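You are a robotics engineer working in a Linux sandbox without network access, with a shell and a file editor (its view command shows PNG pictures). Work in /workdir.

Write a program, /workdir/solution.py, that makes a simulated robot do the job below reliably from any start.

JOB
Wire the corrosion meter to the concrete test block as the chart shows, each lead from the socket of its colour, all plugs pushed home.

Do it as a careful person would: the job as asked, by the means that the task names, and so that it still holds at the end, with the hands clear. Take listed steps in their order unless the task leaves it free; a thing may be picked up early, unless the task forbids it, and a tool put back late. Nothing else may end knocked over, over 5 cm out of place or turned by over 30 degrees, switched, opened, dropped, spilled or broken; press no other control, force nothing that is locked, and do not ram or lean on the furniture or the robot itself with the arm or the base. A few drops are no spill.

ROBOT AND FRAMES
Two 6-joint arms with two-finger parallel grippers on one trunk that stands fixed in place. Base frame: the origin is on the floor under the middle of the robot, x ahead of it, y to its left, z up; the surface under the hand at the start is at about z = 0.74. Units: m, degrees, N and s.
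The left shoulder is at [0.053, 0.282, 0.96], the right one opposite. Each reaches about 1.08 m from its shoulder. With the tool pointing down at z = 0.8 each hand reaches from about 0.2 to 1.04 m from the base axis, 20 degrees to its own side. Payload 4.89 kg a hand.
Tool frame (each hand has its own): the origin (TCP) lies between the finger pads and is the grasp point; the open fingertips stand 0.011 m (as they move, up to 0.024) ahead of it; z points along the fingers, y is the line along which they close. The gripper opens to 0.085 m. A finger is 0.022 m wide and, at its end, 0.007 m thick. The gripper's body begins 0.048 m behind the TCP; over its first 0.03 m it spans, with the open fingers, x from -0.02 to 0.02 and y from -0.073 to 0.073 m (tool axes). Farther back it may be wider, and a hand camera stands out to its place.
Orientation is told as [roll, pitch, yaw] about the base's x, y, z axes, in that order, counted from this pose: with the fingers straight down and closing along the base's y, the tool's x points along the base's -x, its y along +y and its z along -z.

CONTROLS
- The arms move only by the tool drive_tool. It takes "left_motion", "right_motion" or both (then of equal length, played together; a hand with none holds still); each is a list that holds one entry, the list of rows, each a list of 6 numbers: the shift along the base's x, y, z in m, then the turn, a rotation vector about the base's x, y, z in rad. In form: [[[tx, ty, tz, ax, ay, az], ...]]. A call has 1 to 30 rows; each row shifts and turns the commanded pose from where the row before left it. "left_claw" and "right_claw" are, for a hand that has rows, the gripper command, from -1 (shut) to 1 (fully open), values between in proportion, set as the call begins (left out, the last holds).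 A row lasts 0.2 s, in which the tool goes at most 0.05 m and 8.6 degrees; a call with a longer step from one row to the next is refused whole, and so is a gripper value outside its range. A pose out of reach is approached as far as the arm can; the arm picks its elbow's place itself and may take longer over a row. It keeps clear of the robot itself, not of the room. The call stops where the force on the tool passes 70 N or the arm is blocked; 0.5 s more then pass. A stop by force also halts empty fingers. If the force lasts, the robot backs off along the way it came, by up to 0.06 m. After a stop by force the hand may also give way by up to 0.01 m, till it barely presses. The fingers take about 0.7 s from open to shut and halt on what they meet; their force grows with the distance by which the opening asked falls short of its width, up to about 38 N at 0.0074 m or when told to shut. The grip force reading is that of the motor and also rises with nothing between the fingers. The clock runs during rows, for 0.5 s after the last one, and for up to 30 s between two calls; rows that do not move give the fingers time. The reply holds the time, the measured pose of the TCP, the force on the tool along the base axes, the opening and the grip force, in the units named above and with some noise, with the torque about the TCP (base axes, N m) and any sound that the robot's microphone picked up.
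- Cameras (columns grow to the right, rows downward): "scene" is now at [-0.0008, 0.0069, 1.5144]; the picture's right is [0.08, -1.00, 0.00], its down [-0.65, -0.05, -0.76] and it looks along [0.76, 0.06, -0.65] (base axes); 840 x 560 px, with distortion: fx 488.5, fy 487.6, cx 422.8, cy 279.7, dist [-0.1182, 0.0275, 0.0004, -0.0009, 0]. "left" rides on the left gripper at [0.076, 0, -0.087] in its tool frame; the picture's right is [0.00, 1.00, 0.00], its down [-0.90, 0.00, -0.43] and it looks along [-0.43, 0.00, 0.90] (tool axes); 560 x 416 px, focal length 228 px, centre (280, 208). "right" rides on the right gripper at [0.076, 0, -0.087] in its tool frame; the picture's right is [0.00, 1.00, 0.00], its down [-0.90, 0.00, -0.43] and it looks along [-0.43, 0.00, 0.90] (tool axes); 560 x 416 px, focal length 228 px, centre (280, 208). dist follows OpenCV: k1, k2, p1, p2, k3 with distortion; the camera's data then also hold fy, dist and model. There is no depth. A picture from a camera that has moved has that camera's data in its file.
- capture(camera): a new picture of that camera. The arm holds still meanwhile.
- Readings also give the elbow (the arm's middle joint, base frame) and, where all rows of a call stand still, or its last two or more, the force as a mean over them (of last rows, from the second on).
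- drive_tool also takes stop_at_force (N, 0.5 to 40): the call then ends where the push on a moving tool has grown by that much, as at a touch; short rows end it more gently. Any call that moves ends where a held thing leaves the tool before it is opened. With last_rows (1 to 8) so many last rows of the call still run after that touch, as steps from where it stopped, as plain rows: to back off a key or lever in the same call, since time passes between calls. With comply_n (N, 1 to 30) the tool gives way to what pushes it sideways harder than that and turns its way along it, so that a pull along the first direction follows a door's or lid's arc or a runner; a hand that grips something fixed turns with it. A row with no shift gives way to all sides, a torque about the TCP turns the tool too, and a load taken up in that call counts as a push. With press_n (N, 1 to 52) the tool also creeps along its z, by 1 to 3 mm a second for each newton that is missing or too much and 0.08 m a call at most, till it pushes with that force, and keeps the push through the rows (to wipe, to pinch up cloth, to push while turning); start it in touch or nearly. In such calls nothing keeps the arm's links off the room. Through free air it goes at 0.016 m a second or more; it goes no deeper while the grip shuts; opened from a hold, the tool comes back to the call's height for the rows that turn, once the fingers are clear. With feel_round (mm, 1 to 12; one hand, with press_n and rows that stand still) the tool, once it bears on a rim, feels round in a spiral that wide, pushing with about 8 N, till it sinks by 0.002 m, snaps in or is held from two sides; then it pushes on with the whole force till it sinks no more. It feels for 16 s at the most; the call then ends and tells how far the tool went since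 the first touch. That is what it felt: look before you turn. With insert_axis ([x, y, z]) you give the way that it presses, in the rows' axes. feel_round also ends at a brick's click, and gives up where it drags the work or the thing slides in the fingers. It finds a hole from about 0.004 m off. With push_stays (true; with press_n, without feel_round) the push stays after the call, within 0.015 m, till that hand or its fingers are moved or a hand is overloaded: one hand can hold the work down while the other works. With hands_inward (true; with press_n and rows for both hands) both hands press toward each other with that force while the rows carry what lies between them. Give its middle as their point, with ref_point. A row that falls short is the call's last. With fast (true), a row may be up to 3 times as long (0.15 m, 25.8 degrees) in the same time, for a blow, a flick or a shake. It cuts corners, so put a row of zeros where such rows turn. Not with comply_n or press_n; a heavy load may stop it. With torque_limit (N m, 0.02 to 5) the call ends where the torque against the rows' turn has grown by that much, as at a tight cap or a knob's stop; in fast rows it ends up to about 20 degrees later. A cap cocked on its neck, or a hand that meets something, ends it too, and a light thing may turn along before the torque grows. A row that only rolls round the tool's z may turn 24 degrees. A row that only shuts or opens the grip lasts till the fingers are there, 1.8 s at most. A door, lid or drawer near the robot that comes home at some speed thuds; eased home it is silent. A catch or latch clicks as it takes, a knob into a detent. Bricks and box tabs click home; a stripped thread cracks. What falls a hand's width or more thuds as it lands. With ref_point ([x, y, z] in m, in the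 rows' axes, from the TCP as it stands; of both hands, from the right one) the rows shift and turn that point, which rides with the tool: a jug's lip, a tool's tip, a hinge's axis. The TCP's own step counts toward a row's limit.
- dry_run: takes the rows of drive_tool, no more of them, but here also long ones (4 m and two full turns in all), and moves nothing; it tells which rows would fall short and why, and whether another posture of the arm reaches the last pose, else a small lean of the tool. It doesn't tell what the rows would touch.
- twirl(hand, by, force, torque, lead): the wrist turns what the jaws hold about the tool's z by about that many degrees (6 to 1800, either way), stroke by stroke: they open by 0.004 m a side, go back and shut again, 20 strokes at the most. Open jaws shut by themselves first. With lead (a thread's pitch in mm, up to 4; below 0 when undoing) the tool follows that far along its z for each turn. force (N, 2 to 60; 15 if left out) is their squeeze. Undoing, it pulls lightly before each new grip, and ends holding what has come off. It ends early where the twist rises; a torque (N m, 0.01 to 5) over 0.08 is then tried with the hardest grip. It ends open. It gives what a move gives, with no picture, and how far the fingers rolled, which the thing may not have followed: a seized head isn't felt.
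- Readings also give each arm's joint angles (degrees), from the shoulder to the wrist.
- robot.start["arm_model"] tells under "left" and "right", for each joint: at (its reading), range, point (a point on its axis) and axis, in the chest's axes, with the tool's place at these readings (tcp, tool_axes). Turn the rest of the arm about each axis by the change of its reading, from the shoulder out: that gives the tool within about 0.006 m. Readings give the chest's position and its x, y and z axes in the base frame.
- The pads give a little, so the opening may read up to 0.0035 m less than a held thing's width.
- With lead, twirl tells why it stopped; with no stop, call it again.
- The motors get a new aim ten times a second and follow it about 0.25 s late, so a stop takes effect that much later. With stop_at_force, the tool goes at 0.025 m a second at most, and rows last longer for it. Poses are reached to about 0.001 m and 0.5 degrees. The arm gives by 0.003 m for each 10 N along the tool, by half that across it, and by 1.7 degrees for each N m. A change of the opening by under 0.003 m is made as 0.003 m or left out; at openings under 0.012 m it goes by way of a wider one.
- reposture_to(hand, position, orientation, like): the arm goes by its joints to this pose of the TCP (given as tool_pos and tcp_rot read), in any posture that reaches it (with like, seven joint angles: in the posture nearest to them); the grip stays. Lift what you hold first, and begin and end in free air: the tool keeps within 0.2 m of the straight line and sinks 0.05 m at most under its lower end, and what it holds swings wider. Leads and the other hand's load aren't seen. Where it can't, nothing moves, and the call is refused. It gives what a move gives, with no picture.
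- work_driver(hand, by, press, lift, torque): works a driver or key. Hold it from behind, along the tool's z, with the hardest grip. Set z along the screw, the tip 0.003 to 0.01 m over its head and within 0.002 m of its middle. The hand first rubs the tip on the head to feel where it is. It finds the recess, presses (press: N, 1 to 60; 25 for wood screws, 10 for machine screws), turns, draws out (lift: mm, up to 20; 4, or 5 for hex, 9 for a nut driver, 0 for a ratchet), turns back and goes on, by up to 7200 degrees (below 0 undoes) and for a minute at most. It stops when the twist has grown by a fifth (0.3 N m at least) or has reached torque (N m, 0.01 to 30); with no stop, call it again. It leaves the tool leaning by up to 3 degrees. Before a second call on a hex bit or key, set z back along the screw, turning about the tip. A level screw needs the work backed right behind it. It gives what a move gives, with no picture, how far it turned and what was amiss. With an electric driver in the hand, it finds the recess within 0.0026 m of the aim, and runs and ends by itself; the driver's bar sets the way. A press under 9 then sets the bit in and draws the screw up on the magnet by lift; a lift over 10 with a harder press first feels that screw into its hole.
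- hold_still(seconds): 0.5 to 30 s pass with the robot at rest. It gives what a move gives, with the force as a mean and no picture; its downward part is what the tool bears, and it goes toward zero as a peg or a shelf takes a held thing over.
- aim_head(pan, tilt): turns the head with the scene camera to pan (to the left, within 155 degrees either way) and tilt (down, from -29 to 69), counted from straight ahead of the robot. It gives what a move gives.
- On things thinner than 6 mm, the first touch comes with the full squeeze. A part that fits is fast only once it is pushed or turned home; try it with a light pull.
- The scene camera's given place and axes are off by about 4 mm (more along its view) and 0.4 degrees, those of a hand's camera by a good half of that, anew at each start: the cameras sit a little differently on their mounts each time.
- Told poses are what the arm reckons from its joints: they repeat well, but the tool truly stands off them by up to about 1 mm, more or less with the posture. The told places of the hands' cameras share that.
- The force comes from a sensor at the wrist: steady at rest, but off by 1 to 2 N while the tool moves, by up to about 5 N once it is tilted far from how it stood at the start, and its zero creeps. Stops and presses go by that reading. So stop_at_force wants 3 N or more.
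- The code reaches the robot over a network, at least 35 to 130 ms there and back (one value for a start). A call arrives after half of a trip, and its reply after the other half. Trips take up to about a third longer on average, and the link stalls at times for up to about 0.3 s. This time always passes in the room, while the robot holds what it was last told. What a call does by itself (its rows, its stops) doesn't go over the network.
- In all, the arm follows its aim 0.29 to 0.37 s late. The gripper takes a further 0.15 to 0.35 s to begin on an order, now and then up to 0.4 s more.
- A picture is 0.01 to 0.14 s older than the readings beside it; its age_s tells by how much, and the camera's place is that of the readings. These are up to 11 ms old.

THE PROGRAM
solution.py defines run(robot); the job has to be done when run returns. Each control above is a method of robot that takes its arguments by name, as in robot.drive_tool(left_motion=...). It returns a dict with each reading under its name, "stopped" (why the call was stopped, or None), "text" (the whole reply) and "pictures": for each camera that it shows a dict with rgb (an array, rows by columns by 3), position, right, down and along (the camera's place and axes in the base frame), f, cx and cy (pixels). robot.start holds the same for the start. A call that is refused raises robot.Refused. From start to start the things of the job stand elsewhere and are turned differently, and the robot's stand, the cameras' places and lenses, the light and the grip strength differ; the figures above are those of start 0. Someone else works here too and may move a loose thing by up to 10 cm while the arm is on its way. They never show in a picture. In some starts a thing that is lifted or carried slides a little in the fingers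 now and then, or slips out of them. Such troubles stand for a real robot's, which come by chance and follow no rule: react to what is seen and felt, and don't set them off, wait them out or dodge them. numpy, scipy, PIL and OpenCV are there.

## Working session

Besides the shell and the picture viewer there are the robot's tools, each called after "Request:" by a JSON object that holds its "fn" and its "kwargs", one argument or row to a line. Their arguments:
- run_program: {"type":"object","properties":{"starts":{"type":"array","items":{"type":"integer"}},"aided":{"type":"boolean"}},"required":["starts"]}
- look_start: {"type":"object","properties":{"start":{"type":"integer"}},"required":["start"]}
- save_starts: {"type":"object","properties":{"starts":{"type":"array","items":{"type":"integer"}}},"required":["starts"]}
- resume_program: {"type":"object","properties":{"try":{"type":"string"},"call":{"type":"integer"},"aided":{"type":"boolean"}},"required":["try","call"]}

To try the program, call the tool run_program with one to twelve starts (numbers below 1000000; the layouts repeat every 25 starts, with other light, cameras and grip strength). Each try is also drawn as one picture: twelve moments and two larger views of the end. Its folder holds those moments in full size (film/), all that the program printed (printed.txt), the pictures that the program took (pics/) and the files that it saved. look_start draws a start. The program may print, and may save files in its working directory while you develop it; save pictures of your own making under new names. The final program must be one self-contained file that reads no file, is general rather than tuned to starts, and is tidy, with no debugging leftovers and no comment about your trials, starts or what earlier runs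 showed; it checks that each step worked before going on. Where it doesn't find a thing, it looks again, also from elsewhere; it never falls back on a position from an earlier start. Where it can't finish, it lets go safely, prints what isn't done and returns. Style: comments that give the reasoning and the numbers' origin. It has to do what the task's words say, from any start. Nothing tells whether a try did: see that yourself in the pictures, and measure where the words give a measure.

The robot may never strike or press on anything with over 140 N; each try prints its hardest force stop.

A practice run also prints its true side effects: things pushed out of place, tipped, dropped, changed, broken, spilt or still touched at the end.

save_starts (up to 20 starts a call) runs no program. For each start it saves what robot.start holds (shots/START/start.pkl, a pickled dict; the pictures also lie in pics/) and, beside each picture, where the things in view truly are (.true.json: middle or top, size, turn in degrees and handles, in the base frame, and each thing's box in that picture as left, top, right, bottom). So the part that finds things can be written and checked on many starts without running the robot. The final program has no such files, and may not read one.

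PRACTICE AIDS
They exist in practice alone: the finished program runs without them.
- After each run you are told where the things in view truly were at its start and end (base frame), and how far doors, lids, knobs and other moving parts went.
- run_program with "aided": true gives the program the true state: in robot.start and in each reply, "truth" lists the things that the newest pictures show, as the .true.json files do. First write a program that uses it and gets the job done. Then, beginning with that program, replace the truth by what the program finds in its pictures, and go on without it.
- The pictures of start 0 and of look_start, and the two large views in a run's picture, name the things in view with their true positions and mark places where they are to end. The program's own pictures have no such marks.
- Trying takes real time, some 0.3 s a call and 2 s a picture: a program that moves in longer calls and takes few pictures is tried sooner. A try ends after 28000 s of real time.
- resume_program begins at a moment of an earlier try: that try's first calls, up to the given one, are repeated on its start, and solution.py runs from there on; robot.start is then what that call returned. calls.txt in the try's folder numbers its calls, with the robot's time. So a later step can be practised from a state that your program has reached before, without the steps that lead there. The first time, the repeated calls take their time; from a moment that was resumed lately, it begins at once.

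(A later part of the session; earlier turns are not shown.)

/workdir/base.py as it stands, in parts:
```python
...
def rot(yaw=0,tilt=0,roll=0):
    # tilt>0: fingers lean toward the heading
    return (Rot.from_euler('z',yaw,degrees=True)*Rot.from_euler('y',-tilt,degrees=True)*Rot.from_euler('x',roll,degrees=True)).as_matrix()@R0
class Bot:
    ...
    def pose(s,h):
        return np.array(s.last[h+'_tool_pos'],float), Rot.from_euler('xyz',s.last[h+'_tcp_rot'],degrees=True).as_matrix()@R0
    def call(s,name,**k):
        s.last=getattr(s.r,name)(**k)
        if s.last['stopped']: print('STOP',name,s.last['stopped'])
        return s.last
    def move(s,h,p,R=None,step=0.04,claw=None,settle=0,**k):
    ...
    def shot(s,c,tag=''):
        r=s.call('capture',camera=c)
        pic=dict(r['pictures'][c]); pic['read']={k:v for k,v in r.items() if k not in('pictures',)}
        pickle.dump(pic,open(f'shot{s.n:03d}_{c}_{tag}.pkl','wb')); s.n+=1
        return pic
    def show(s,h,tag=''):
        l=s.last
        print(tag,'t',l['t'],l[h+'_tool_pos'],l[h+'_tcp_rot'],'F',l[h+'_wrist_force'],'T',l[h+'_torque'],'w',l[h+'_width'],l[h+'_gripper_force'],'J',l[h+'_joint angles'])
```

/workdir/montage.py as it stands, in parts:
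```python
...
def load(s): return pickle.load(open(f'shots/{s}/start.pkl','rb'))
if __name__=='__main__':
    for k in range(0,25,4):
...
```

Request:
{"fn": "run_program", "kwargs": {
  "starts": [0],
  "aided": true
}}

```text
start 0: the program crashed; ended at 3 s after 2 calls; force stops 0; side effects: none; picture: runs/003_start0/film.png
truly, at the start (base frame, m): meter lead middle [0.687, 0.054, 0.743]; banana plug middle [0.717, 0.343, 0.746], turned 36.0 degrees; banana plug middle [0.657, -0.235, 0.746], turned -177.0 degrees; meter lead middle [0.782, 0.06, 0.742]; banana plug middle [0.818, 0.351, 0.746], turned 54.0 degrees; banana plug middle [0.747, -0.231, 0.746], turned 78.0 degrees; meter lead middle [0.644, -0.151, 0.742]; banana plug middle [0.64, 0.142, 0.746], turned 65.0 degrees; banana plug middle [0.648, -0.444, 0.746], turned 94.0 degrees; meter lead middle [0.702, -0.036, 0.743]; banana plug middle [0.702, 0.256, 0.746], turned -66.0 degrees; banana plug middle [0.723, -0.327, 0.746], turned 146.0 degrees
truly, at the end (base frame, m): meter lead middle [0.687, 0.054, 0.743]; banana plug middle [0.717, 0.343, 0.746], turned 36.0 degrees; banana plug middle [0.657, -0.235, 0.746], turned -177.0 degrees; meter lead middle [0.782, 0.06, 0.742]; banana plug middle [0.818, 0.351, 0.746], turned 54.0 degrees; banana plug middle [0.747, -0.231, 0.746], turned 78.0 degrees; meter lead middle [0.644, -0.151, 0.742]; banana plug middle [0.64, 0.142, 0.746], turned 65.0 degrees; banana plug middle [0.648, -0.444, 0.746], turned 94.0 degrees; meter lead middle [0.702, -0.036, 0.743]; banana plug middle [0.702, 0.256, 0.746], turned -66.0 degrees; banana plug middle [0.723, -0.327, 0.746], turned 146.0 degrees; wiring chart middle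 [1.074, -0.02, 0.918], turned -88.0 degrees
(0.72, 0.02, 0.98) t 2.8 [0.7198, 0.0192, 0.9799] [0.0, 0.1, -0.1] F [-0.1, -0.7, 0.2] T [0.1, -0.01, 0.02] w 0.085 0.1 J [21.3, 40.1, 0.0, 59.2, 99.2, 90.0, 21.2]
[]
Traceback (most recent call last):
  File "solution.py", line 41, in run
    r=b.move(h,p,rot(0,t),settle=1); b.show(h,str(p)); print(list(r['pictures']))
  File "solution.py", line 17, in move
    p0,Ra=s.pose(h)
          ~~~~~~^^^
  File "solution.py", line 11, in pose
    return np.array(s.last[h+'_tool_pos'],float), Rot.from_euler('xyz',s.last[h+'_tcp_rot'],degrees=True).as_matrix()@R0
                    ~~~~~~^^^^^^^^^^^^^^^
KeyError: 'left_tool_pos'
```

```bash
cd /workdir; ls -R runs/003_start0 | head -40; cat runs/003_start0/calls.txt; python3 -c "
import pickle,glob
p=pickle.load(open(glob.glob('runs/003_start0/*.pkl')[0],'rb'))
print(p['read']); print({k:v for k,v in p.items() if k not in ('rgb','read')})"
```

```text
runs/003_start0:
calls.txt
film
film.png
pics
printed.txt
shot000_left_.pkl
solution.py

runs/003_start0/film:
00_0s.png
01_0s.png
02_0s.png
03_0s.png
04_0s.png
05_0s.png
06_3s.png
07_3s.png
08_3s.png
09_3s.png
10_3s.png
11_3s.png

runs/003_start0/pics:
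000_left.json
000_left.png
000_right.json
000_right.png
000_scene.json
000_scene.png
002_left.json
002_left.png
1 2.8 s drive_tool
2 2.9 s capture
{'stopped': None, 'text': 'taken', 'taken': '', 'truth': [{'name': 'meter lead', 'centre': [0.687, 0.054, 0.743], 'corners': [[0.659, -0.208, 0.747], [0.659, -0.208, 0.747], [0.715, 0.316, 0.746], [0.715, 0.316, 0.746]], 'top_z': 0.747}, {'name': 'banana plug', 'centre': [0.717, 0.343, 0.746], 'size': [0.013, 0.013, 0.06], 'yaw': 36.0, 'tilt': 90, 'foot_top_z': [0.74, 0.753]}, {'name': 'banana plug', 'centre': [0.657, -0.235, 0.746], 'size': [0.013, 0.013, 0.06], 'yaw': -177.0, 'tilt': 90, 'foot_top_z': [0.74, 0.753]}, {'name': 'meter lead', 'centre': [0.782, 0.06, 0.742], 'corners': [[0.75, -0.203, 0.746], [0.75, -0.203, 0.746], [0.814, 0.323, 0.746], [0.814, 0.323, 0.746]], 'top_z': 0.746}, {'name': 'banana plug', 'centre': [0.818, 0.351, 0.746], 'size': [0.013, 0.013, 0.06], 'yaw': 54.0, 'tilt': 90, 'foot_top_z': [0.74, 0.753]}, {'name': 'banana plug', 'centre': [0.747, -0.231, 0.746], 'size': [0.013, 0.013, 0.06], 'yaw': 78.0, 'tilt': 90, 'foot_top_z': [0.74, 0.753]}, {'name': 'meter lead', 'centre': [0.644, -0.151, 0.742], 'corners': [[0.64, 0.114, 0.746], [0.648, -0.416, 0.746], [0.648, -0.416, 0.746], [0.64, 0.114, 0.746]], 'top_z': 0.746}, {'name': 'banana plug', 'centre': [0.64, 0.142, 0.746], 'size': [0.013, 0.013, 0.06], 'yaw': 65.0, 'tilt': 90, 'foot_top_z': [0.74, 0.753]}, {'name': 'banana plug', 'centre': [0.648, -0.444, 0.746], 'size': [0.013, 0.013, 0.06], 'yaw': 94.0, 'tilt': 90, 'foot_top_z': [0.74, 0.753]}, {'name': 'meter lead', 'centre': [0.702, -0.036, 0.743], 'corners': [[0.701, 0.228, 0.746], [0.72, -0.3, 0.746], [0.72, -0.3, 0.746], [0.701, 0.228, 0.746]], 'top_z': 0.747}, {'name': 'banana plug', 'centre':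 [0.702, 0.256, 0.746], 'size': [0.013, 0.013, 0.06], 'yaw': -66.0, 'tilt': 90, 'foot_top_z': [0.74, 0.753]}, {'name': 'banana plug', 'centre': [0.723, -0.327, 0.746], 'size': [0.013, 0.013, 0.06], 'yaw': 146.0, 'tilt': 90, 'foot_top_z': [0.74, 0.753]}, {'name': 'wiring chart', 'centre': [1.074, -0.02, 0.918], 'size': [0.42, 0.193, 0.355], 'yaw': -88.0, 'tilt': 0, 'foot_top_z': [0.74, 1.095]}]}
{'position': array([0.6433, 0.0192, 1.0671]), 'right': array([ 6.e-04,  1.e+00, -4.e-04]), 'down': array([ 9.032e-01, -4.000e-04,  4.293e-01]), 'along': array([ 4.293e-01, -6.000e-04, -9.031e-01]), 'f': 228.3, 'cx': 280.0, 'cy': 208.0, 'age_s': 0.108}
```

```bash
cd /workdir; python3 - <<'E'
for f in ('base.py','solution.py'):
    s=open(f).read()
    s=s.replace("r=s.call('capture',camera=c)","r=s.r.capture(camera=c)").replace("pic['read']={k:v for k,v in r.items() if k not in('pictures',)}","pic['read']={k:v for k,v in s.last.items() if k not in('pictures',)}; pic['truth']=r.get('truth')")
    open(f,'w').write(s)
E
```

```text
(no output)
```

Request:
{"fn": "run_program", "kwargs": {
  "starts": [0],
  "aided": true
}}

```text
start 0: the program ran to its end; ended at 37 s after 37 calls; force stops 0; side effects: none; picture: runs/004_start0/film.png
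truly, at the start (base frame, m): meter lead middle [0.687, 0.054, 0.743]; banana plug middle [0.717, 0.343, 0.746], turned 36.0 degrees; banana plug middle [0.657, -0.235, 0.746], turned -177.0 degrees; meter lead middle [0.782, 0.06, 0.742]; banana plug middle [0.818, 0.351, 0.746], turned 54.0 degrees; banana plug middle [0.747, -0.231, 0.746], turned 78.0 degrees; meter lead middle [0.644, -0.151, 0.742]; banana plug middle [0.64, 0.142, 0.746], turned 65.0 degrees; banana plug middle [0.648, -0.444, 0.746], turned 94.0 degrees; meter lead middle [0.702, -0.036, 0.743]; banana plug middle [0.702, 0.256, 0.746], turned -66.0 degrees; banana plug middle [0.723, -0.327, 0.746], turned 146.0 degrees
truly, at the end (base frame, m): meter lead middle [0.687, 0.054, 0.743]; banana plug middle [0.717, 0.343, 0.746], turned 36.0 degrees; banana plug middle [0.657, -0.235, 0.746], turned -177.0 degrees; meter lead middle [0.782, 0.06, 0.742]; banana plug middle [0.818, 0.351, 0.746], turned 54.0 degrees; banana plug middle [0.747, -0.231, 0.746], turned 78.0 degrees; meter lead middle [0.644, -0.151, 0.742]; banana plug middle [0.64, 0.142, 0.746], turned 65.0 degrees; banana plug middle [0.648, -0.444, 0.746], turned 94.0 degrees; meter lead middle [0.702, -0.036, 0.743]; banana plug middle [0.702, 0.256, 0.746], turned -66.0 degrees; banana plug middle [0.723, -0.327, 0.746], turned 146.0 degrees
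.6, 0.0] F [1.5, 1.1, -0.6] T [-0.16, 0.08, -0.09] w 0.085 0.1 J [26.9, 48.5, 0.0, 55.5, 140.3, 107.2, 21.4]
 t 16.9 [0.7212, 0.2997, 0.9007] [-0.1, -0.2, 90.2] F [-0.9, 0.4, -0.2] T [-0.07, -0.14, 0.01] w 0.085 0.0 J [-1.1, 30.0, 0.0, 88.2, 118.3, 90.2, 89.1]
 t 18.4 [0.7165, 0.3428, 0.7999] [-0.1, -0.2, 90.2] F [-0.5, -0.4, 0.7] T [0.04, -0.07, 0.01] w 0.085 0.1 J [-4.9, 36.6, 0.0, 94.9, 131.6, 90.2, 85.3]
 t 20.1 [0.7175, 0.3426, 0.8001] [-0.1, 0.3, 89.5] F [-0.5, 0.1, 0.2] T [-0.02, -0.08, 0.01] w 0.0296 0.0 J [-5.1, 36.6, 0.0, 94.8, 131.5, 89.7, 84.4]
 t 21.8 [0.7164, 0.3432, 0.7999] [-0.1, -0.2, 90.0] F [-0.6, 0.3, 0.8] T [-0.05, -0.11, 0.0] w 0.0 30.8 J [-5.0, 36.6, 0.0, 94.9, 131.6, 90.2, 85.0]
(0.72, -0.24, 0.98) t 26.9 [0.7205, -0.24, 0.9805] [0.0, 0.1, 0.1] F [0.3, -0.4, -0.1] T [0.05, 0.05, -0.02] w 0.085 0.1 J [3.9, 27.5, 0.0, 79.4, 106.8, 90.0, 3.9]
[]
(0.8, -0.24, 0.92) t 28.4 [0.7994, -0.2401, 0.9198] [0.2, -20.1, 0.0] F [-0.4, -0.6, 0.3] T [0.11, -0.06, 0.01] w 0.085 0.0 J [3.9, 33.8, 0.0, 87.1, 140.9, 91.2, 3.6]
[]
(0.78, -0.24, 0.84) t 29.9 [0.7801, -0.2406, 0.8403] [-0.1, -29.8, -0.4] F [0.0, -0.4, 1.2] T [0.09, 0.07, 0.03] w 0.085 0.0 J [4.4, 38.4, 0.0, 99.9, 167.9, 92.4, 4.1]
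[]
(0.8, -0.24, 0.81) t 31.0 [0.7997, -0.2395, 0.8092] [0.0, -30.2, 0.1] F [-0.3, -0.5, 0.9] T [0.09, 0.01, 0.01] w 0.085 0.0 J [4.3, 43.4, 0.0, 96.8, 170.3, 92.1, 3.6]
[]
(0.8, -0.19, 0.81) t 32.3 [0.8, -0.1902, 0.8107] [-0.1, -30.2, 0.1] F [0.3, -0.9, 0.7] T [0.14, 0.07, 0.05] w 0.085 0.0 J [8.7, 44.6, 0.0, 93.7, 168.3, 94.4, 7.4]
[]
(0.8, -0.29, 0.81) t 33.8 [0.8, -0.2906, 0.8102] [0.1, -9.9, 0.1] F [0.1, 0.5, 0.4] T [-0.06, 0.03, -0.01] w 0.085 0.0 J [-0.4, 42.9, 0.0, 84.9, 137.7, 89.8, -0.5]
[]
t: 33.8
left_tool_pos: [0.563, 0.2616, 1.1343]
left_tcp_rot: [0.2, 0.1, 0.2]
left_wrist_force: [-0.6, 0.3, 0.0]
left_torque: [-0.05, -0.1, 0.01]
left_width: 0.0
left_gripper_force: 30.6
left_joint angles: [2.9, 2.6, 0.0, 88.6, 91.1, 90.2, 3.1]
left_elbow: [0.0789, 0.4121, 1.3849]
right_tool_pos: [0.8, -0.2906, 0.8102]
right_tcp_rot: [0.1, -9.9, 0.1]
right_wrist_force: [0.1, 0.5, 0.4]
right_torque: [-0.06, 0.03, -0.01]
right_width: 0.085
right_gripper_force: 0.0
right_joint angles: [-0.4, 42.9, 0.0, 84.9, 137.7, 89.8, -0.5]
right_elbow: [0.3492, -0.4151, 1.2719]
right joints allow a turn about the tool's z of: [170.0, -170.0]
chest position: [0.0001, 0.0001, 0.96]
chest axes: [[1.0, -0.0001, 0.0], [0.0001, 1.0, -0.0001], [0.0, 0.0001, 1.0]]
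head pan, tilt: [4.6, 40.7]
```

```bash
cd /workdir; ls runs/*/pics
```

```text
runs/003_start0/pics:
000_left.json
000_left.png
000_right.json
000_right.png
000_scene.json
000_scene.png
002_left.json
002_left.png

runs/004_start0/pics:
000_left.json
000_left.png
000_right.json
000_right.png
000_scene.json
000_scene.png
002_left.json
002_left.png
004_left.json
004_left.png
007_left.json
007_left.png
009_left.json
009_left.png
011_left.json
011_left.png
013_left.json
013_left.png
017_left.json
017_left.png
020_left.json
020_left.png
022_left.json
022_left.png
024_left.json
024_left.png
026_left.json
026_left.png
030_right.json
030_right.png
032_right.json
032_right.png
034_right.json
034_right.png
037_right.json
037_right.png
039_right.json
039_right.png
041_right.json
041_right.png
```

```bash
cd /workdir; cat > mont.py <<'E'
import sys,cv2,numpy as np,pickle,os
def rd(f):
    if f.endswith('.pkl'): return pickle.load(open(f,'rb'))['rgb'][:,:,::-1].copy()
    return cv2.imread(f)
def mont(ims,out,cols=3,sc=1.0,names=None):
    ims=[cv2.resize(i,None,fx=sc,fy=sc,interpolation=cv2.INTER_CUBIC if sc>1 else cv2.INTER_AREA) for i in ims]
    H=max(i.shape[0] for i in ims);W=max(i.shape[1] for i in ims)
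    rows=(len(ims)+cols-1)//cols
    o=np.zeros((rows*H,cols*W,3),np.uint8)
    for k,i in enumerate(ims):
        if names: cv2.putText(i,names[k],(3,14),0,0.5,(0,255,255),1)
        o[k//cols*H:k//cols*H+i.shape[0],k%cols*W:k%cols*W+i.shape[1]]=i
    cv2.imwrite(out,o)
if __name__=='__main__':
    fs=sys.argv[4:]
    mont([rd(f) for f in fs],sys.argv[1],int(sys.argv[2]),float(sys.argv[3]),[os.path.basename(f)[:-4] for f in fs])
E
python3 mont.py v/a.png 3 1 runs/004_start0/shot00[0-8]*.pkl;  python3 mont.py v/b.png 3 1 runs/004_start0/shot009*.pkl runs/004_start0/shot01*.pkl; head -9 runs/004_start0/printed.txt; cat runs/004_start0/calls.txt | head -20
```

```text
(0.72, 0.02, 0.98) t 2.7 [0.72, 0.019, 0.9793] [0.1, 0.1, -0.1] F [0.3, -0.2, -0.5] T [0.03, 0.03, 0.02] w 0.085 0.1 J [21.3, 40.2, 0.0, 59.1, 99.2, 90.0, 21.2]
[]
(0.8, 0.02, 0.92) t 4.2 [0.8002, 0.0211, 0.9214] [-0.1, -19.9, 0.0] F [0.5, 0.6, -0.5] T [-0.08, 0.03, -0.02] w 0.085 0.0 J [21.2, 44.6, 0.0, 67.1, 130.4, 97.0, 20.0]
[]
(0.78, 0.02, 0.84) t 5.7 [0.7803, 0.0198, 0.8393] [-0.2, -30.2, 0.0] F [0.7, 0.4, -0.1] T [-0.05, 0.05, -0.01] w 0.085 0.0 J [23.0, 47.5, 0.0, 81.3, 157.1, 101.2, 20.1]
[]
(0.8, 0.02, 0.81) t 6.8 [0.7998, 0.0196, 0.8101] [-0.1, -30.1, 0.5] F [1.1, 0.6, -0.7] T [-0.09, 0.06, -0.02] w 0.085 0.0 J [22.5, 51.9, 0.0, 77.7, 157.7, 101.2, 20.1]
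[]
(0.8, 0.07, 0.81) t 8.1 [0.7999, 0.0699, 0.8104] [0.3, -29.7, -0.3] F [0.6, 0.3, -0.8] T [-0.06, -0.02, -0.02] w 0.085 0.1 J [18.6, 49.2, 0.0, 83.2, 160.8, 99.2, 16.1]
1 2.7 s drive_tool
2 2.7 s capture
3 4.2 s drive_tool
4 4.2 s capture
5 5.7 s drive_tool
6 5.7 s capture
7 6.8 s drive_tool
8 6.8 s capture
9 8.1 s drive_tool
10 8.1 s capture
11 9.6 s drive_tool
12 9.7 s capture
13 11.5 s drive_tool
14 13.4 s drive_tool
15 13.4 s capture
16 16.9 s drive_tool
17 16.9 s capture
18 18.4 s drive_tool
19 18.4 s capture
20 20.1 s drive_tool
```

View /workdir/v/a.png

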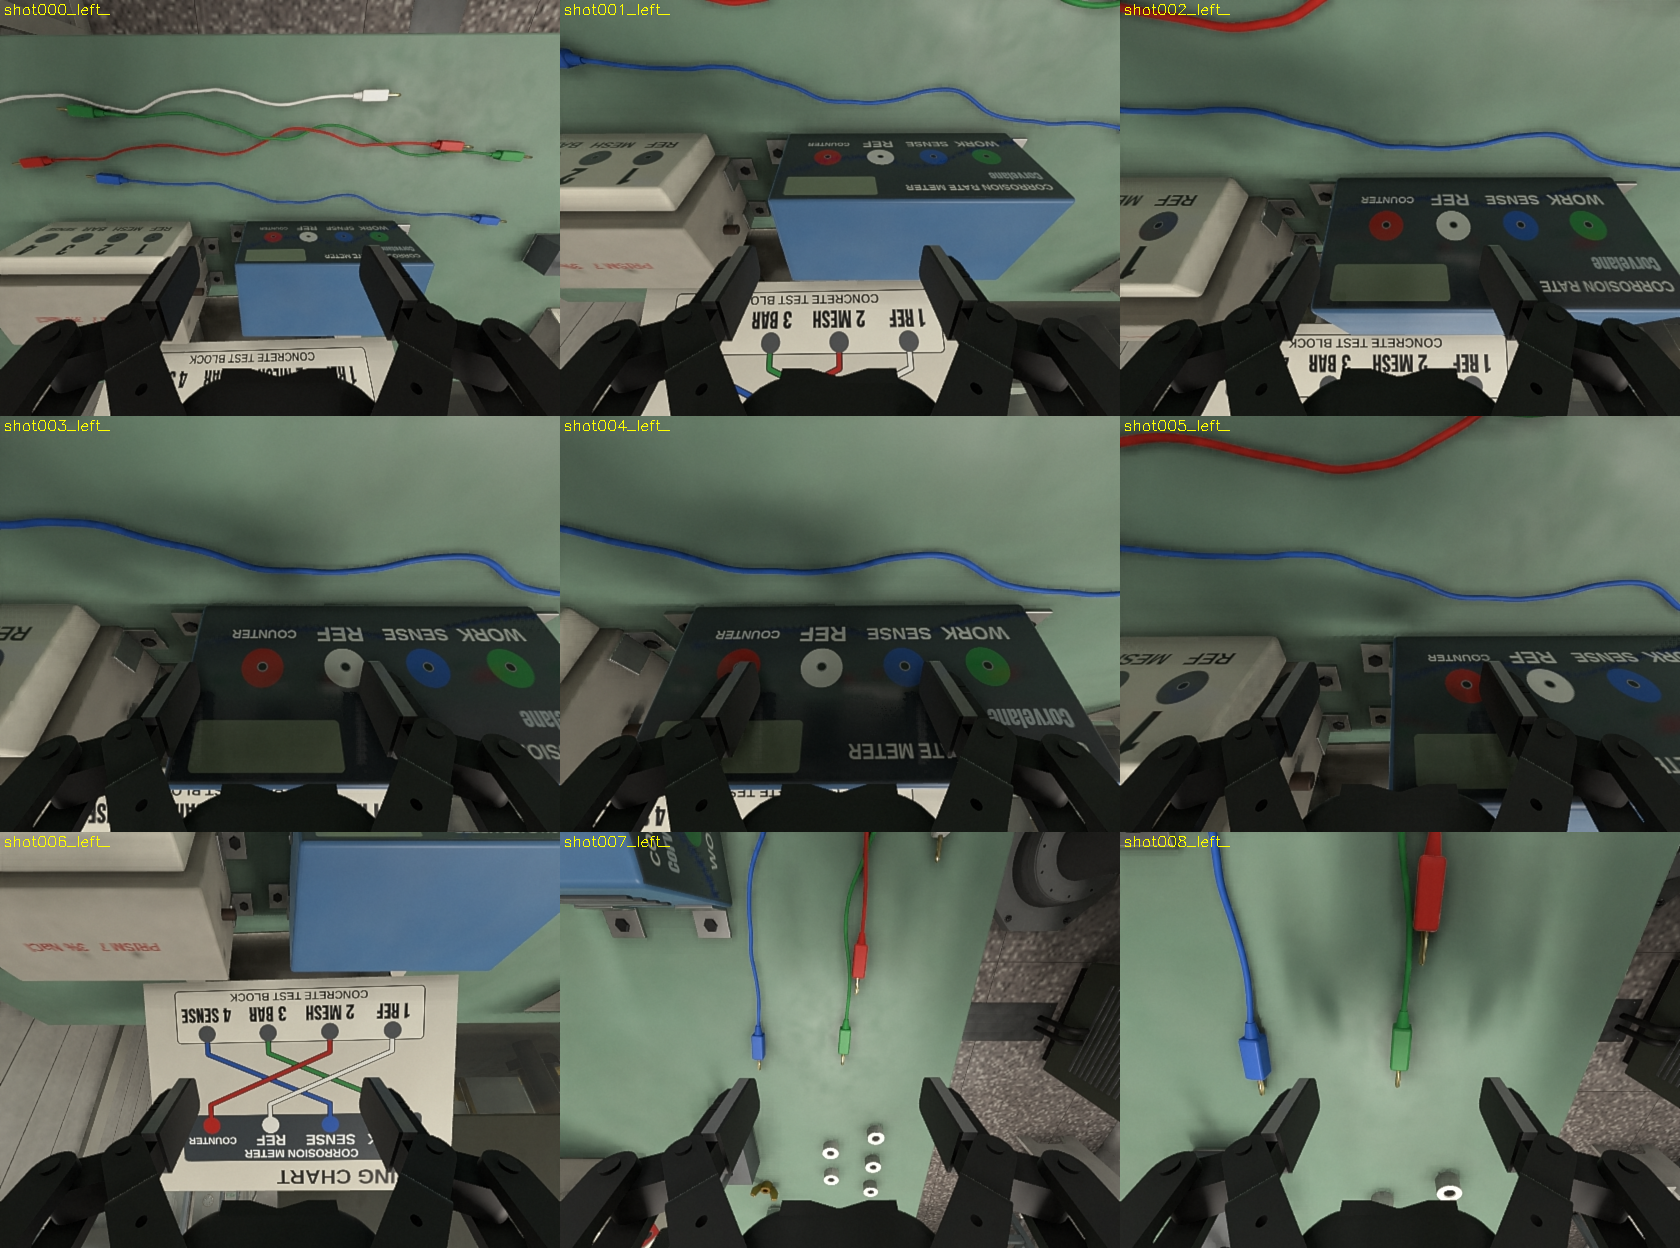

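View /workdir/v/b.png

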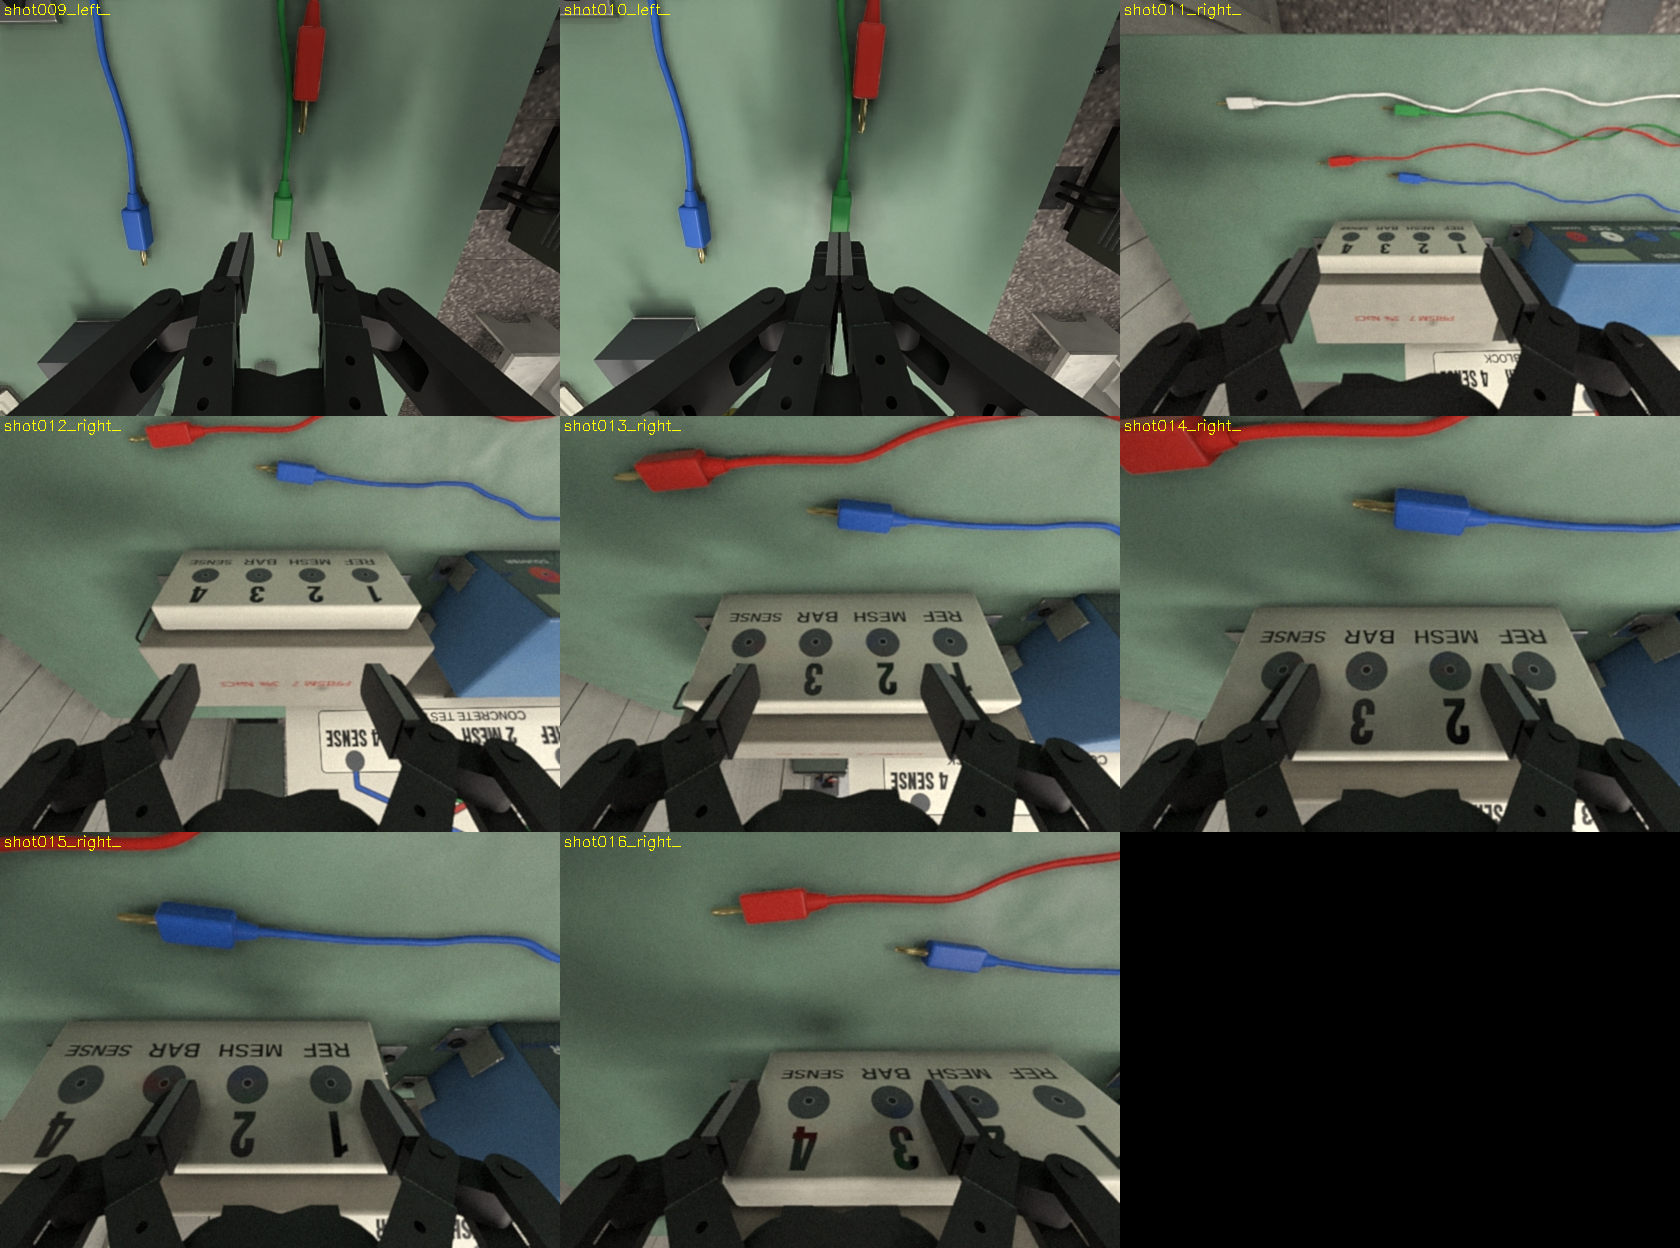

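```bash
cd /workdir; cat > geo.py <<'E'
import numpy as np,pickle,cv2,glob
def L(run,n): return pickle.load(open(glob.glob(f'runs/{run}/shot{n:03d}*.pkl')[0],'rb'))
def ray(p,u,v):
    d=p['right']*(u-p['cx'])/p['f']+p['down']*(v-p['cy'])/p['f']+p['along']; return d/np.linalg.norm(d)
def proj(p,X):
    d=np.asarray(X)-p['position']; z=d@p['along']
    return np.stack([p['cx']+p['f']*(d@p['right'])/z,p['cy']+p['f']*(d@p['down'])/z],-1)
def tri(obs):
    A=np.zeros((3,3));b=np.zeros(3)
    for p,u,v in obs:
        d=ray(p,u,v);M=np.eye(3)-np.outer(d,d);A+=M;b+=M@p['position']
    X=np.linalg.solve(A,b); return X.round(4),[np.round(proj(p,X)-[u,v],1).tolist() for p,u,v in obs]
def rect(p,o,ex,ey,w,h,res):
    a,b=np.meshgrid(np.arange(w)*res,np.arange(h)*res)
    X=np.array(o)+a[...,None]*np.array(ex)+b[...,None]*np.array(ey)
    uv=proj(p,X).astype(np.float32)
    return cv2.remap(p['rgb'],uv[...,0],uv[...,1],cv2.INTER_CUBIC)
E
python3 - <<'E'
from geo import *
P=[L('004_start0',n) for n in range(17)]
def o(n,U,V,k=None):
    k=n if n<9 else n-9
    return (P[n],U-560*(k%3),V-416*(k//3))
print('red',tri([o(1,827,157),o(2,1386,225),o(3,262,667),o(5,1466,684)]))
print('white',tri([o(1,880,157),o(2,1453,225),o(3,345,666),o(4,821,666),o(5,1550,684)]))
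print('blue',tri([o(1,933,157),o(2,1520,225),o(3,428,666),o(4,904,666),o(5,1633,684)]))
print('green',tri([o(1,986,157),o(2,1588,225),o(3,511,666),o(4,987,665)]))
print('1',tri([o(12,365,575),o(13,949,642),o(14,1534,669),o(15,330,1083),o(16,1058,1100)]))
print('2',tri([o(12,312,575),o(13,883,642),o(14,1450,669),o(15,247,1083)]))
print('3',tri([o(12,259,575),o(13,815,642),o(14,1366,669),o(15,164,1083),o(16,892,1100)]))
print('4',tri([o(12,205,575),o(13,749,642),o(14,1283,669),o(15,81,1083),o(16,809,1100)]))
print('meter top corners',tri([o(0,236,264),o(1,769,200),o(2,1311,310)]),tri([o(0,434,264),o(1,1075,199)]))
print('meter back',tri([o(0,243,335),o(1,793,280),o(6,291,970)]))
print('panel top',tri([o(12,153,606),o(13,683,703)]),tri([o(12,421,606),o(13,1020,703)]))
print('block top',tri([o(11,1308,273),o(12,140,648)]),tri([o(11,1502,273),o(12,434,648)]))
print('chart1',tri([o(1,909,341),o(6,393,1030)]),tri([o(1,839,341),o(6,330,1031)]),tri([o(1,770,342),o(6,268,1033)]))
print('blue plug tip',tri([o(13,807,511),o(14,1352,504),o(15,117,916),o(16,895,949)]))
for t in P[14]['truth']: print(t)
from mont import mont
mont([rect(P[n],(0.79,-0.19,0.753),(0,-1,0),(-1,0,0),450,400,0.0002)[:,:,::-1] for n in (14,15,16)]+[rect(P[n],(0.757,0.383,0.753),(0,-1,0),(-1,0,0),450,400,0.0002)[:,:,::-1] for n in (7,8,9)],'v/a.png')
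E
```

```text
red (array([0.8185, 0.0088, 0.7908]), [[0.6, -0.5], [-0.2, 0.1], [0.1, 0.0], [-0.7, 0.6]])
white (array([0.818 , 0.059 , 0.7908]), [[0.4, -0.8], [-0.2, -0.1], [-0.2, 1.1], [0.7, -0.0], [-1.2, 0.2]])
blue (array([0.8182, 0.1092, 0.7906]), [[0.4, -0.8], [-0.0, -0.1], [-0.8, 1.3], [0.7, -0.5], [-0.9, 0.3]])
green (array([0.8187, 0.1602, 0.79  ]), [[0.7, -0.6], [-0.6, -0.3], [-1.7, 1.2], [1.0, -0.4]])
1 (array([ 0.8198, -0.1591,  0.7914]), [[0.2, -0.4], [0.3, -0.2], [-1.2, 1.0], [0.7, 0.1], [-0.7, -0.3]])
2 (array([ 0.82  , -0.2091,  0.7913]), [[0.2, -0.4], [-0.8, -0.1], [-0.3, 0.8], [0.9, -0.2]])
3 (array([ 0.8199, -0.2593,  0.7915]), [[-0.1, -0.4], [0.1, 0.1], [0.2, 0.8], [0.5, -0.1], [-0.7, -0.3]])
4 (array([ 0.8201, -0.3094,  0.7914]), [[0.7, -0.3], [-0.5, 0.3], [0.0, 0.7], [0.7, -0.3], [-0.9, -0.2]])
meter top corners (array([ 0.8197, -0.0339,  0.8498]), [[-0.5, -0.3], [0.1, 0.2], [0.9, 0.1]]) (array([0.8209, 0.2038, 0.8478]), [[0.0, -0.6], [-0.4, 1.0]])
meter back (array([ 0.9455, -0.0344,  0.8505]), [[-0.4, -0.4], [-0.4, -0.7], [1.0, 1.1]])
panel top (array([ 0.8202, -0.3414,  0.8361]), [[0.3, 0.1], [-0.4, 0.0]]) (array([ 0.82  , -0.1261,  0.8361]), [[-0.4, 0.1], [0.5, -0.0]])
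block top (array([ 0.8154, -0.3351,  0.8789]), [[2.4, 3.2], [-5.0, -4.6]]) (array([ 0.817 , -0.1326,  0.877 ]), [[-2.5, 3.6], [5.4, -5.1]])
chart1 (array([1.0053, 0.1033, 0.8986]), [[-0.2, -0.2], [0.2, 0.2]]) (array([1.0093, 0.0195, 0.8979]), [[-0.1, -0.1], [0.1, 0.1]]) (array([ 1.0135, -0.0649,  0.8984]), [[0.1, 0.1], [-0.1, -0.1]])
blue plug tip (array([ 0.743 , -0.2596,  0.7487]), [[-0.4, -0.0], [0.4, 0.5], [0.9, 1.1], [-0.1, -1.1]])
{'name': 'meter lead', 'centre': [0.687, 0.054, 0.743], 'corners': [[0.659, -0.208, 0.747], [0.659, -0.208, 0.747], [0.715, 0.316, 0.746], [0.715, 0.316, 0.746]], 'top_z': 0.747}
{'name': 'banana plug', 'centre': [0.717, 0.343, 0.746], 'size': [0.013, 0.013, 0.06], 'yaw': 36.0, 'tilt': 90, 'foot_top_z': [0.74, 0.753]}
{'name': 'banana plug', 'centre': [0.657, -0.235, 0.746], 'size': [0.013, 0.013, 0.06], 'yaw': -177.0, 'tilt': 90, 'foot_top_z': [0.74, 0.753]}
{'name': 'meter lead', 'centre': [0.782, 0.06, 0.742], 'corners': [[0.75, -0.203, 0.746], [0.75, -0.203, 0.746], [0.814, 0.323, 0.746], [0.814, 0.323, 0.746]], 'top_z': 0.746}
{'name': 'banana plug', 'centre': [0.818, 0.351, 0.746], 'size': [0.013, 0.013, 0.06], 'yaw': 54.0, 'tilt': 90, 'foot_top_z': [0.74, 0.753]}
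{'name': 'banana plug', 'centre': [0.747, -0.231, 0.746], 'size': [0.013, 0.013, 0.06], 'yaw': 78.0, 'tilt': 90, 'foot_top_z': [0.74, 0.753]}
{'name': 'meter lead', 'centre': [0.644, -0.151, 0.742], 'corners': [[0.64, 0.114, 0.746], [0.648, -0.416, 0.746], [0.648, -0.416, 0.746], [0.64, 0.114, 0.746]], 'top_z': 0.746}
{'name': 'banana plug', 'centre': [0.64, 0.142, 0.746], 'size': [0.013, 0.013, 0.06], 'yaw': 65.0, 'tilt': 90, 'foot_top_z': [0.74, 0.753]}
{'name': 'banana plug', 'centre': [0.648, -0.444, 0.746], 'size': [0.013, 0.013, 0.06], 'yaw': 94.0, 'tilt': 90, 'foot_top_z': [0.74, 0.753]}
{'name': 'meter lead', 'centre': [0.702, -0.036, 0.743], 'corners': [[0.701, 0.228, 0.746], [0.72, -0.3, 0.746], [0.72, -0.3, 0.746], [0.701, 0.228, 0.746]], 'top_z': 0.747}
{'name': 'banana plug', 'centre': [0.702, 0.256, 0.746], 'size': [0.013, 0.013, 0.06], 'yaw': -66.0, 'tilt': 90, 'foot_top_z': [0.74, 0.753]}
{'name': 'banana plug', 'centre': [0.723, -0.327, 0.746], 'size': [0.013, 0.013, 0.06], 'yaw': 146.0, 'tilt': 90, 'foot_top_z': [0.74, 0.753]}
{'name': 'wiring chart', 'centre': [1.074, -0.02, 0.918], 'size': [0.42, 0.193, 0.355], 'yaw': -88.0, 'tilt': 0, 'foot_top_z': [0.74, 1.095]}
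```

View /workdir/v/a.png

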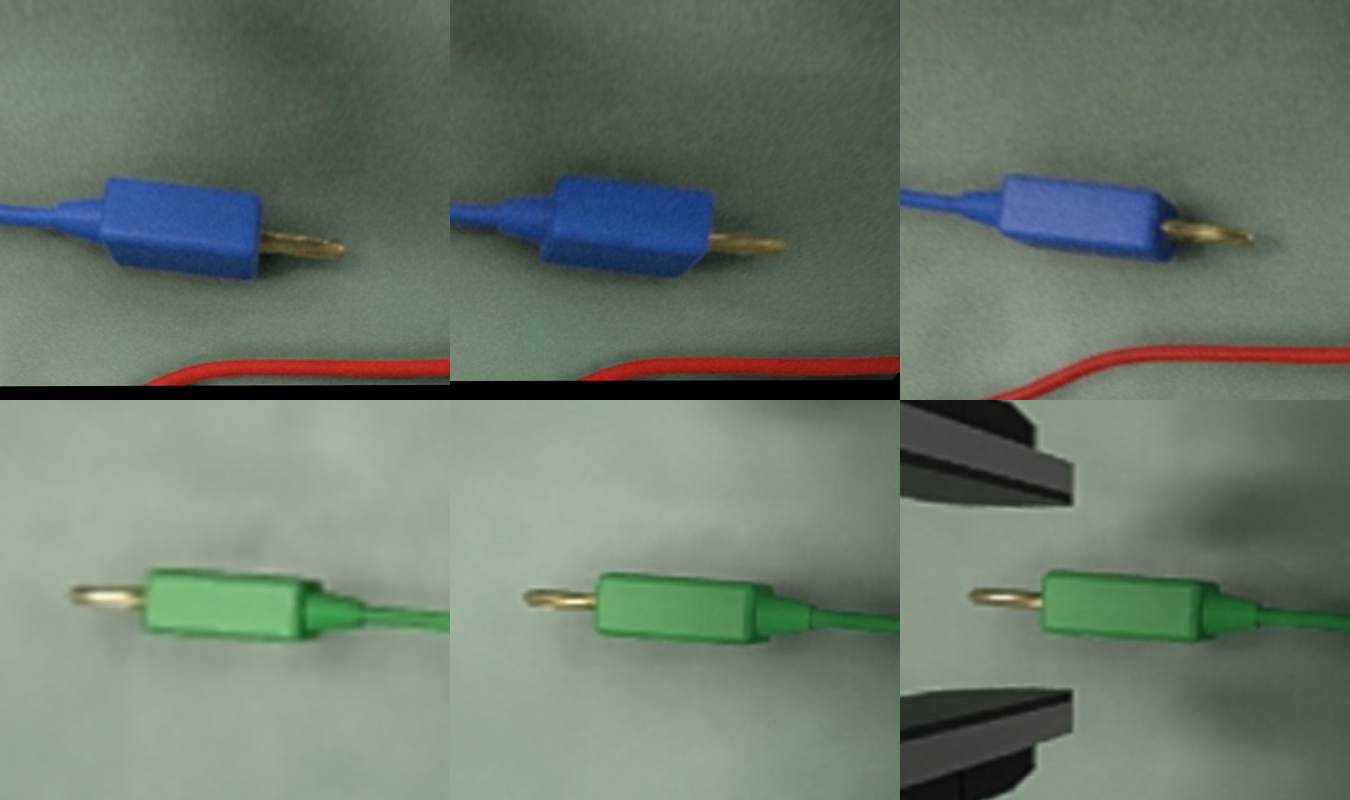

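```bash
cd /workdir; cat base.py > solution.py; cat >> solution.py <<'E'
def run(robot):
    b=Bot(robot); h='left'
    def rows(rs,**k):
        b.call('drive_tool',**{h+'_motion':[[list(map(float,r)) for r in rs]]},**k)
    Z=[0]*6
    b.move(h,(0.68,0.40,0.85),rot(90,0),claw=-0.45); b.show(h,'a')
    for i in range(4): rows([Z]); b.show(h,'zero')
    for i in range(4): rows([[0.0005,0,0,0,0,0]]); b.show(h,'+.5')
    b.call('hold_still',seconds=1); b.show(h,'hold')
    b.move(h,(0.66,0.40,0.775),rot(90,0)); b.show(h,'b')
    rows([[0,0,-0.002,0,0,0]]*12,stop_at_force=4); b.show(h,'touch'); print(b.last['text'][:300])
    b.move(h,(0.66,0.40,0.785),rot(90,20)); b.show(h,'b')
    rows([[0,0,-0.002,0,0,0]]*14,stop_at_force=4); b.show(h,'touch')
    b.move(h,(0.70,0.40,0.82),rot(90,20)); b.show(h,'b')
    yaw=86; d=np.array([np.cos(np.radians(yaw)),np.sin(np.radians(yaw)),0])
    c=np.array([0.717,0.343,0.7465])-0.004*d
    g=c-0.009*d+[0,0,0.0205]
    b.move(h,g+[0,0,0.04],rot(yaw,20),settle=1); b.show(h,'pre'); b.shot(h)
    b.move(h,g,rot(yaw,20),step=0.02,settle=1); b.show(h,'at'); b.shot(h)
    rows([Z],left_claw=-1); b.show(h,'shut'); b.shot(h)
    b.move(h,g+[0,0,0.07],step=0.02,settle=1); b.show(h,'up'); p=b.shot(h); b.shot('scene')
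    print([t['centre'] for t in p['truth'] if t['name']=='banana plug'])
    S=np.array([0.819,0.160,0.790])
    off=np.array([-0.043,0,0.0205])
    b.move(h,S+off+[-0.03,0,0.02],rot(0,20),settle=1); b.show(h,'front'); p=b.shot(h); b.shot('scene')
    print([t['centre'] for t in p['truth'] if t['name']=='banana plug'])
    b.move(h,S+off+[-0.006,0,0],rot(0,20),settle=1); b.show(h,'near'); p=b.shot(h)
    print([t['centre'] for t in p['truth'] if t['name']=='banana plug'])
    for i in range(16):
        rows([[0.002,0,0,0,0,0],Z,Z]); b.show(h,'push'); 
        if 'sound' in b.last['text']: print(b.last['text'])
        if i%3==2:
            p=b.shot(h); print([t['centre'] for t in p['truth'] if t['name']=='banana plug'])
        if b.last['left_wrist_force'][0]<-35: break
    p=b.shot(h); print([t['centre'] for t in p['truth'] if t['name']=='banana plug'])
    rows([Z],left_claw=-0.45); b.show(h,'open'); b.shot(h)
    b.move(h,b.pose(h)[0]+[-0.02,0,0.06]); b.shot(h); b.shot('scene')
E
```

```text
(no output)
```

Request:
{"fn": "run_program", "kwargs": {
  "starts": [0],
  "aided": true
}}

```text
start 0: the program ran to its end; ended at 54 s after 56 calls; force stops 0; side effects: none; picture: runs/005_start0/film.png
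truly, at the start (base frame, m): meter lead middle [0.687, 0.054, 0.743]; banana plug middle [0.717, 0.343, 0.746], turned 36.0 degrees; banana plug middle [0.657, -0.235, 0.746], turned -177.0 degrees; meter lead middle [0.782, 0.06, 0.742]; banana plug middle [0.818, 0.351, 0.746], turned 54.0 degrees; banana plug middle [0.747, -0.231, 0.746], turned 78.0 degrees; meter lead middle [0.644, -0.151, 0.742]; banana plug middle [0.64, 0.142, 0.746], turned 65.0 degrees; banana plug middle [0.648, -0.444, 0.746], turned 94.0 degrees; meter lead middle [0.702, -0.036, 0.743]; banana plug middle [0.702, 0.256, 0.746], turned -66.0 degrees; banana plug middle [0.723, -0.327, 0.746], turned 146.0 degrees
truly, at the end (base frame, m): meter lead middle [0.689, 0.015, 0.752]; banana plug middle [0.808, 0.16, 0.79], turned 141.0 degrees; banana plug middle [0.655, -0.238, 0.746], turned 152.0 degrees; meter lead middle [0.782, 0.06, 0.742]; banana plug middle [0.818, 0.351, 0.746], turned 54.0 degrees; banana plug middle [0.747, -0.231, 0.746], turned 78.0 degrees; meter lead middle [0.642, -0.151, 0.742]; banana plug middle [0.63, 0.142, 0.746], turned 36.0 degrees; banana plug middle [0.648, -0.444, 0.746], turned 93.0 degrees; meter lead middle [0.702, -0.035, 0.742]; banana plug middle [0.702, 0.257, 0.746], turned 58.0 degrees; banana plug middle [0.723, -0.327, 0.746], turned 117.0 degrees; wiring chart middle [1.074, -0.02, 0.918], turned -88.0 degrees; rod holder middle [0.875, 0.5, 0.76], turned -90.0 degrees
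23, -0.327, 0.746]]
push t 38.9 [0.7826, 0.1596, 0.8112] [0.0, -20.0, -0.1] F [-2.5, -0.2, 2.0] T [-0.21, -0.1, -0.12] w 0.0129 37.8 J [10.9, 43.6, 0.0, 88.6, 151.8, 93.7, 10.2]
push t 40.2 [0.7844, 0.1597, 0.8113] [0.0, -19.9, -0.1] F [-3.4, -0.4, 2.4] T [-0.16, -0.06, -0.08] w 0.0129 37.8 J [10.9, 43.8, 0.0, 88.2, 151.5, 93.7, 10.2]
push t 41.4 [0.7863, 0.1595, 0.8112] [0.0, -19.9, -0.1] F [-4.1, 0.1, 2.1] T [-0.24, -0.2, -0.11] w 0.0129 38.3 J [10.9, 43.9, 0.0, 87.8, 151.3, 93.6, 10.2]
[[0.799, 0.16, 0.79], [0.655, -0.237, 0.746], [0.818, 0.351, 0.746], [0.747, -0.231, 0.746], [0.63, 0.142, 0.746], [0.648, -0.444, 0.746], [0.702, 0.257, 0.746], [0.723, -0.327, 0.746]]
push t 42.7 [0.7881, 0.1595, 0.8114] [0.0, -19.9, -0.1] F [-3.6, -0.5, 2.0] T [-0.14, -0.04, -0.09] w 0.0129 38.0 J [10.8, 44.1, 0.0, 87.5, 151.1, 93.6, 10.1]
push t 44.0 [0.7893, 0.1595, 0.8113] [0.0, -19.8, -0.1] F [-6.7, -0.7, 2.3] T [-0.07, -0.03, -0.06] w 0.0129 38.1 J [10.8, 44.2, 0.0, 87.1, 150.8, 93.6, 10.2]
push t 45.2 [0.7902, 0.1596, 0.8114] [0.0, -19.6, -0.1] F [-9.3, 0.2, 2.5] T [-0.16, 0.09, -0.07] w 0.0129 38.2 J [10.8, 44.3, 0.0, 86.8, 150.4, 93.6, 10.1]
[[0.803, 0.16, 0.79], [0.655, -0.238, 0.746], [0.818, 0.351, 0.746], [0.747, -0.231, 0.746], [0.63, 0.142, 0.746], [0.648, -0.444, 0.746], [0.702, 0.257, 0.746], [0.723, -0.327, 0.746]]
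push t 46.5 [0.7921, 0.1596, 0.8117] [0.0, -19.5, -0.1] F [-10.7, 0.1, 3.4] T [-0.18, 0.11, -0.07] w 0.0129 38.0 J [10.8, 44.5, 0.0, 86.4, 150.1, 93.6, 10.1]
push t 47.8 [0.7944, 0.1596, 0.8114] [0.0, -19.5, -0.1] F [-10.6, -0.5, 3.8] T [-0.14, 0.1, -0.07] w 0.0129 37.7 J [10.7, 44.7, 0.0, 85.9, 149.9, 93.5, 10.0]
push t 49.0 [0.7949, 0.1596, 0.8114] [0.0, -19.5, -0.1] F [-13.9, 0.2, 4.3] T [-0.15, 0.11, -0.08] w 0.0129 38.1 J [10.7, 44.8, 0.0, 85.8, 149.7, 93.6, 10.0]
[[0.808, 0.16, 0.79], [0.655, -0.238, 0.746], [0.818, 0.351, 0.746], [0.747, -0.231, 0.746], [0.63, 0.142, 0.746], [0.648, -0.444, 0.746], [0.702, 0.257, 0.746], [0.723, -0.327, 0.746]]
push t 50.4 [0.795, 0.1596, 0.8116] [0.1, -19.3, -0.1] F [-22.0, 0.9, 5.3] T [-0.16, 0.11, -0.06] w 0.0129 38.1 J [10.7, 44.9, 0.0, 85.6, 149.4, 93.6, 10.0]
[[0.808, 0.16, 0.79], [0.655, -0.238, 0.746], [0.818, 0.351, 0.746], [0.747, -0.231, 0.746], [0.63, 0.142, 0.746], [0.648, -0.444, 0.746], [0.702, 0.257, 0.746], [0.723, -0.327, 0.746]]
open t 52.5 [0.7949, 0.1596, 0.8115] [0.0, -19.4, -0.1] F [0.6, 1.0, -0.4] T [-0.16, 0.05, -0.04] w 0.0242 0.0 J [10.7, 44.8, 0.0, 85.8, 149.6, 93.5, 10.0]
```

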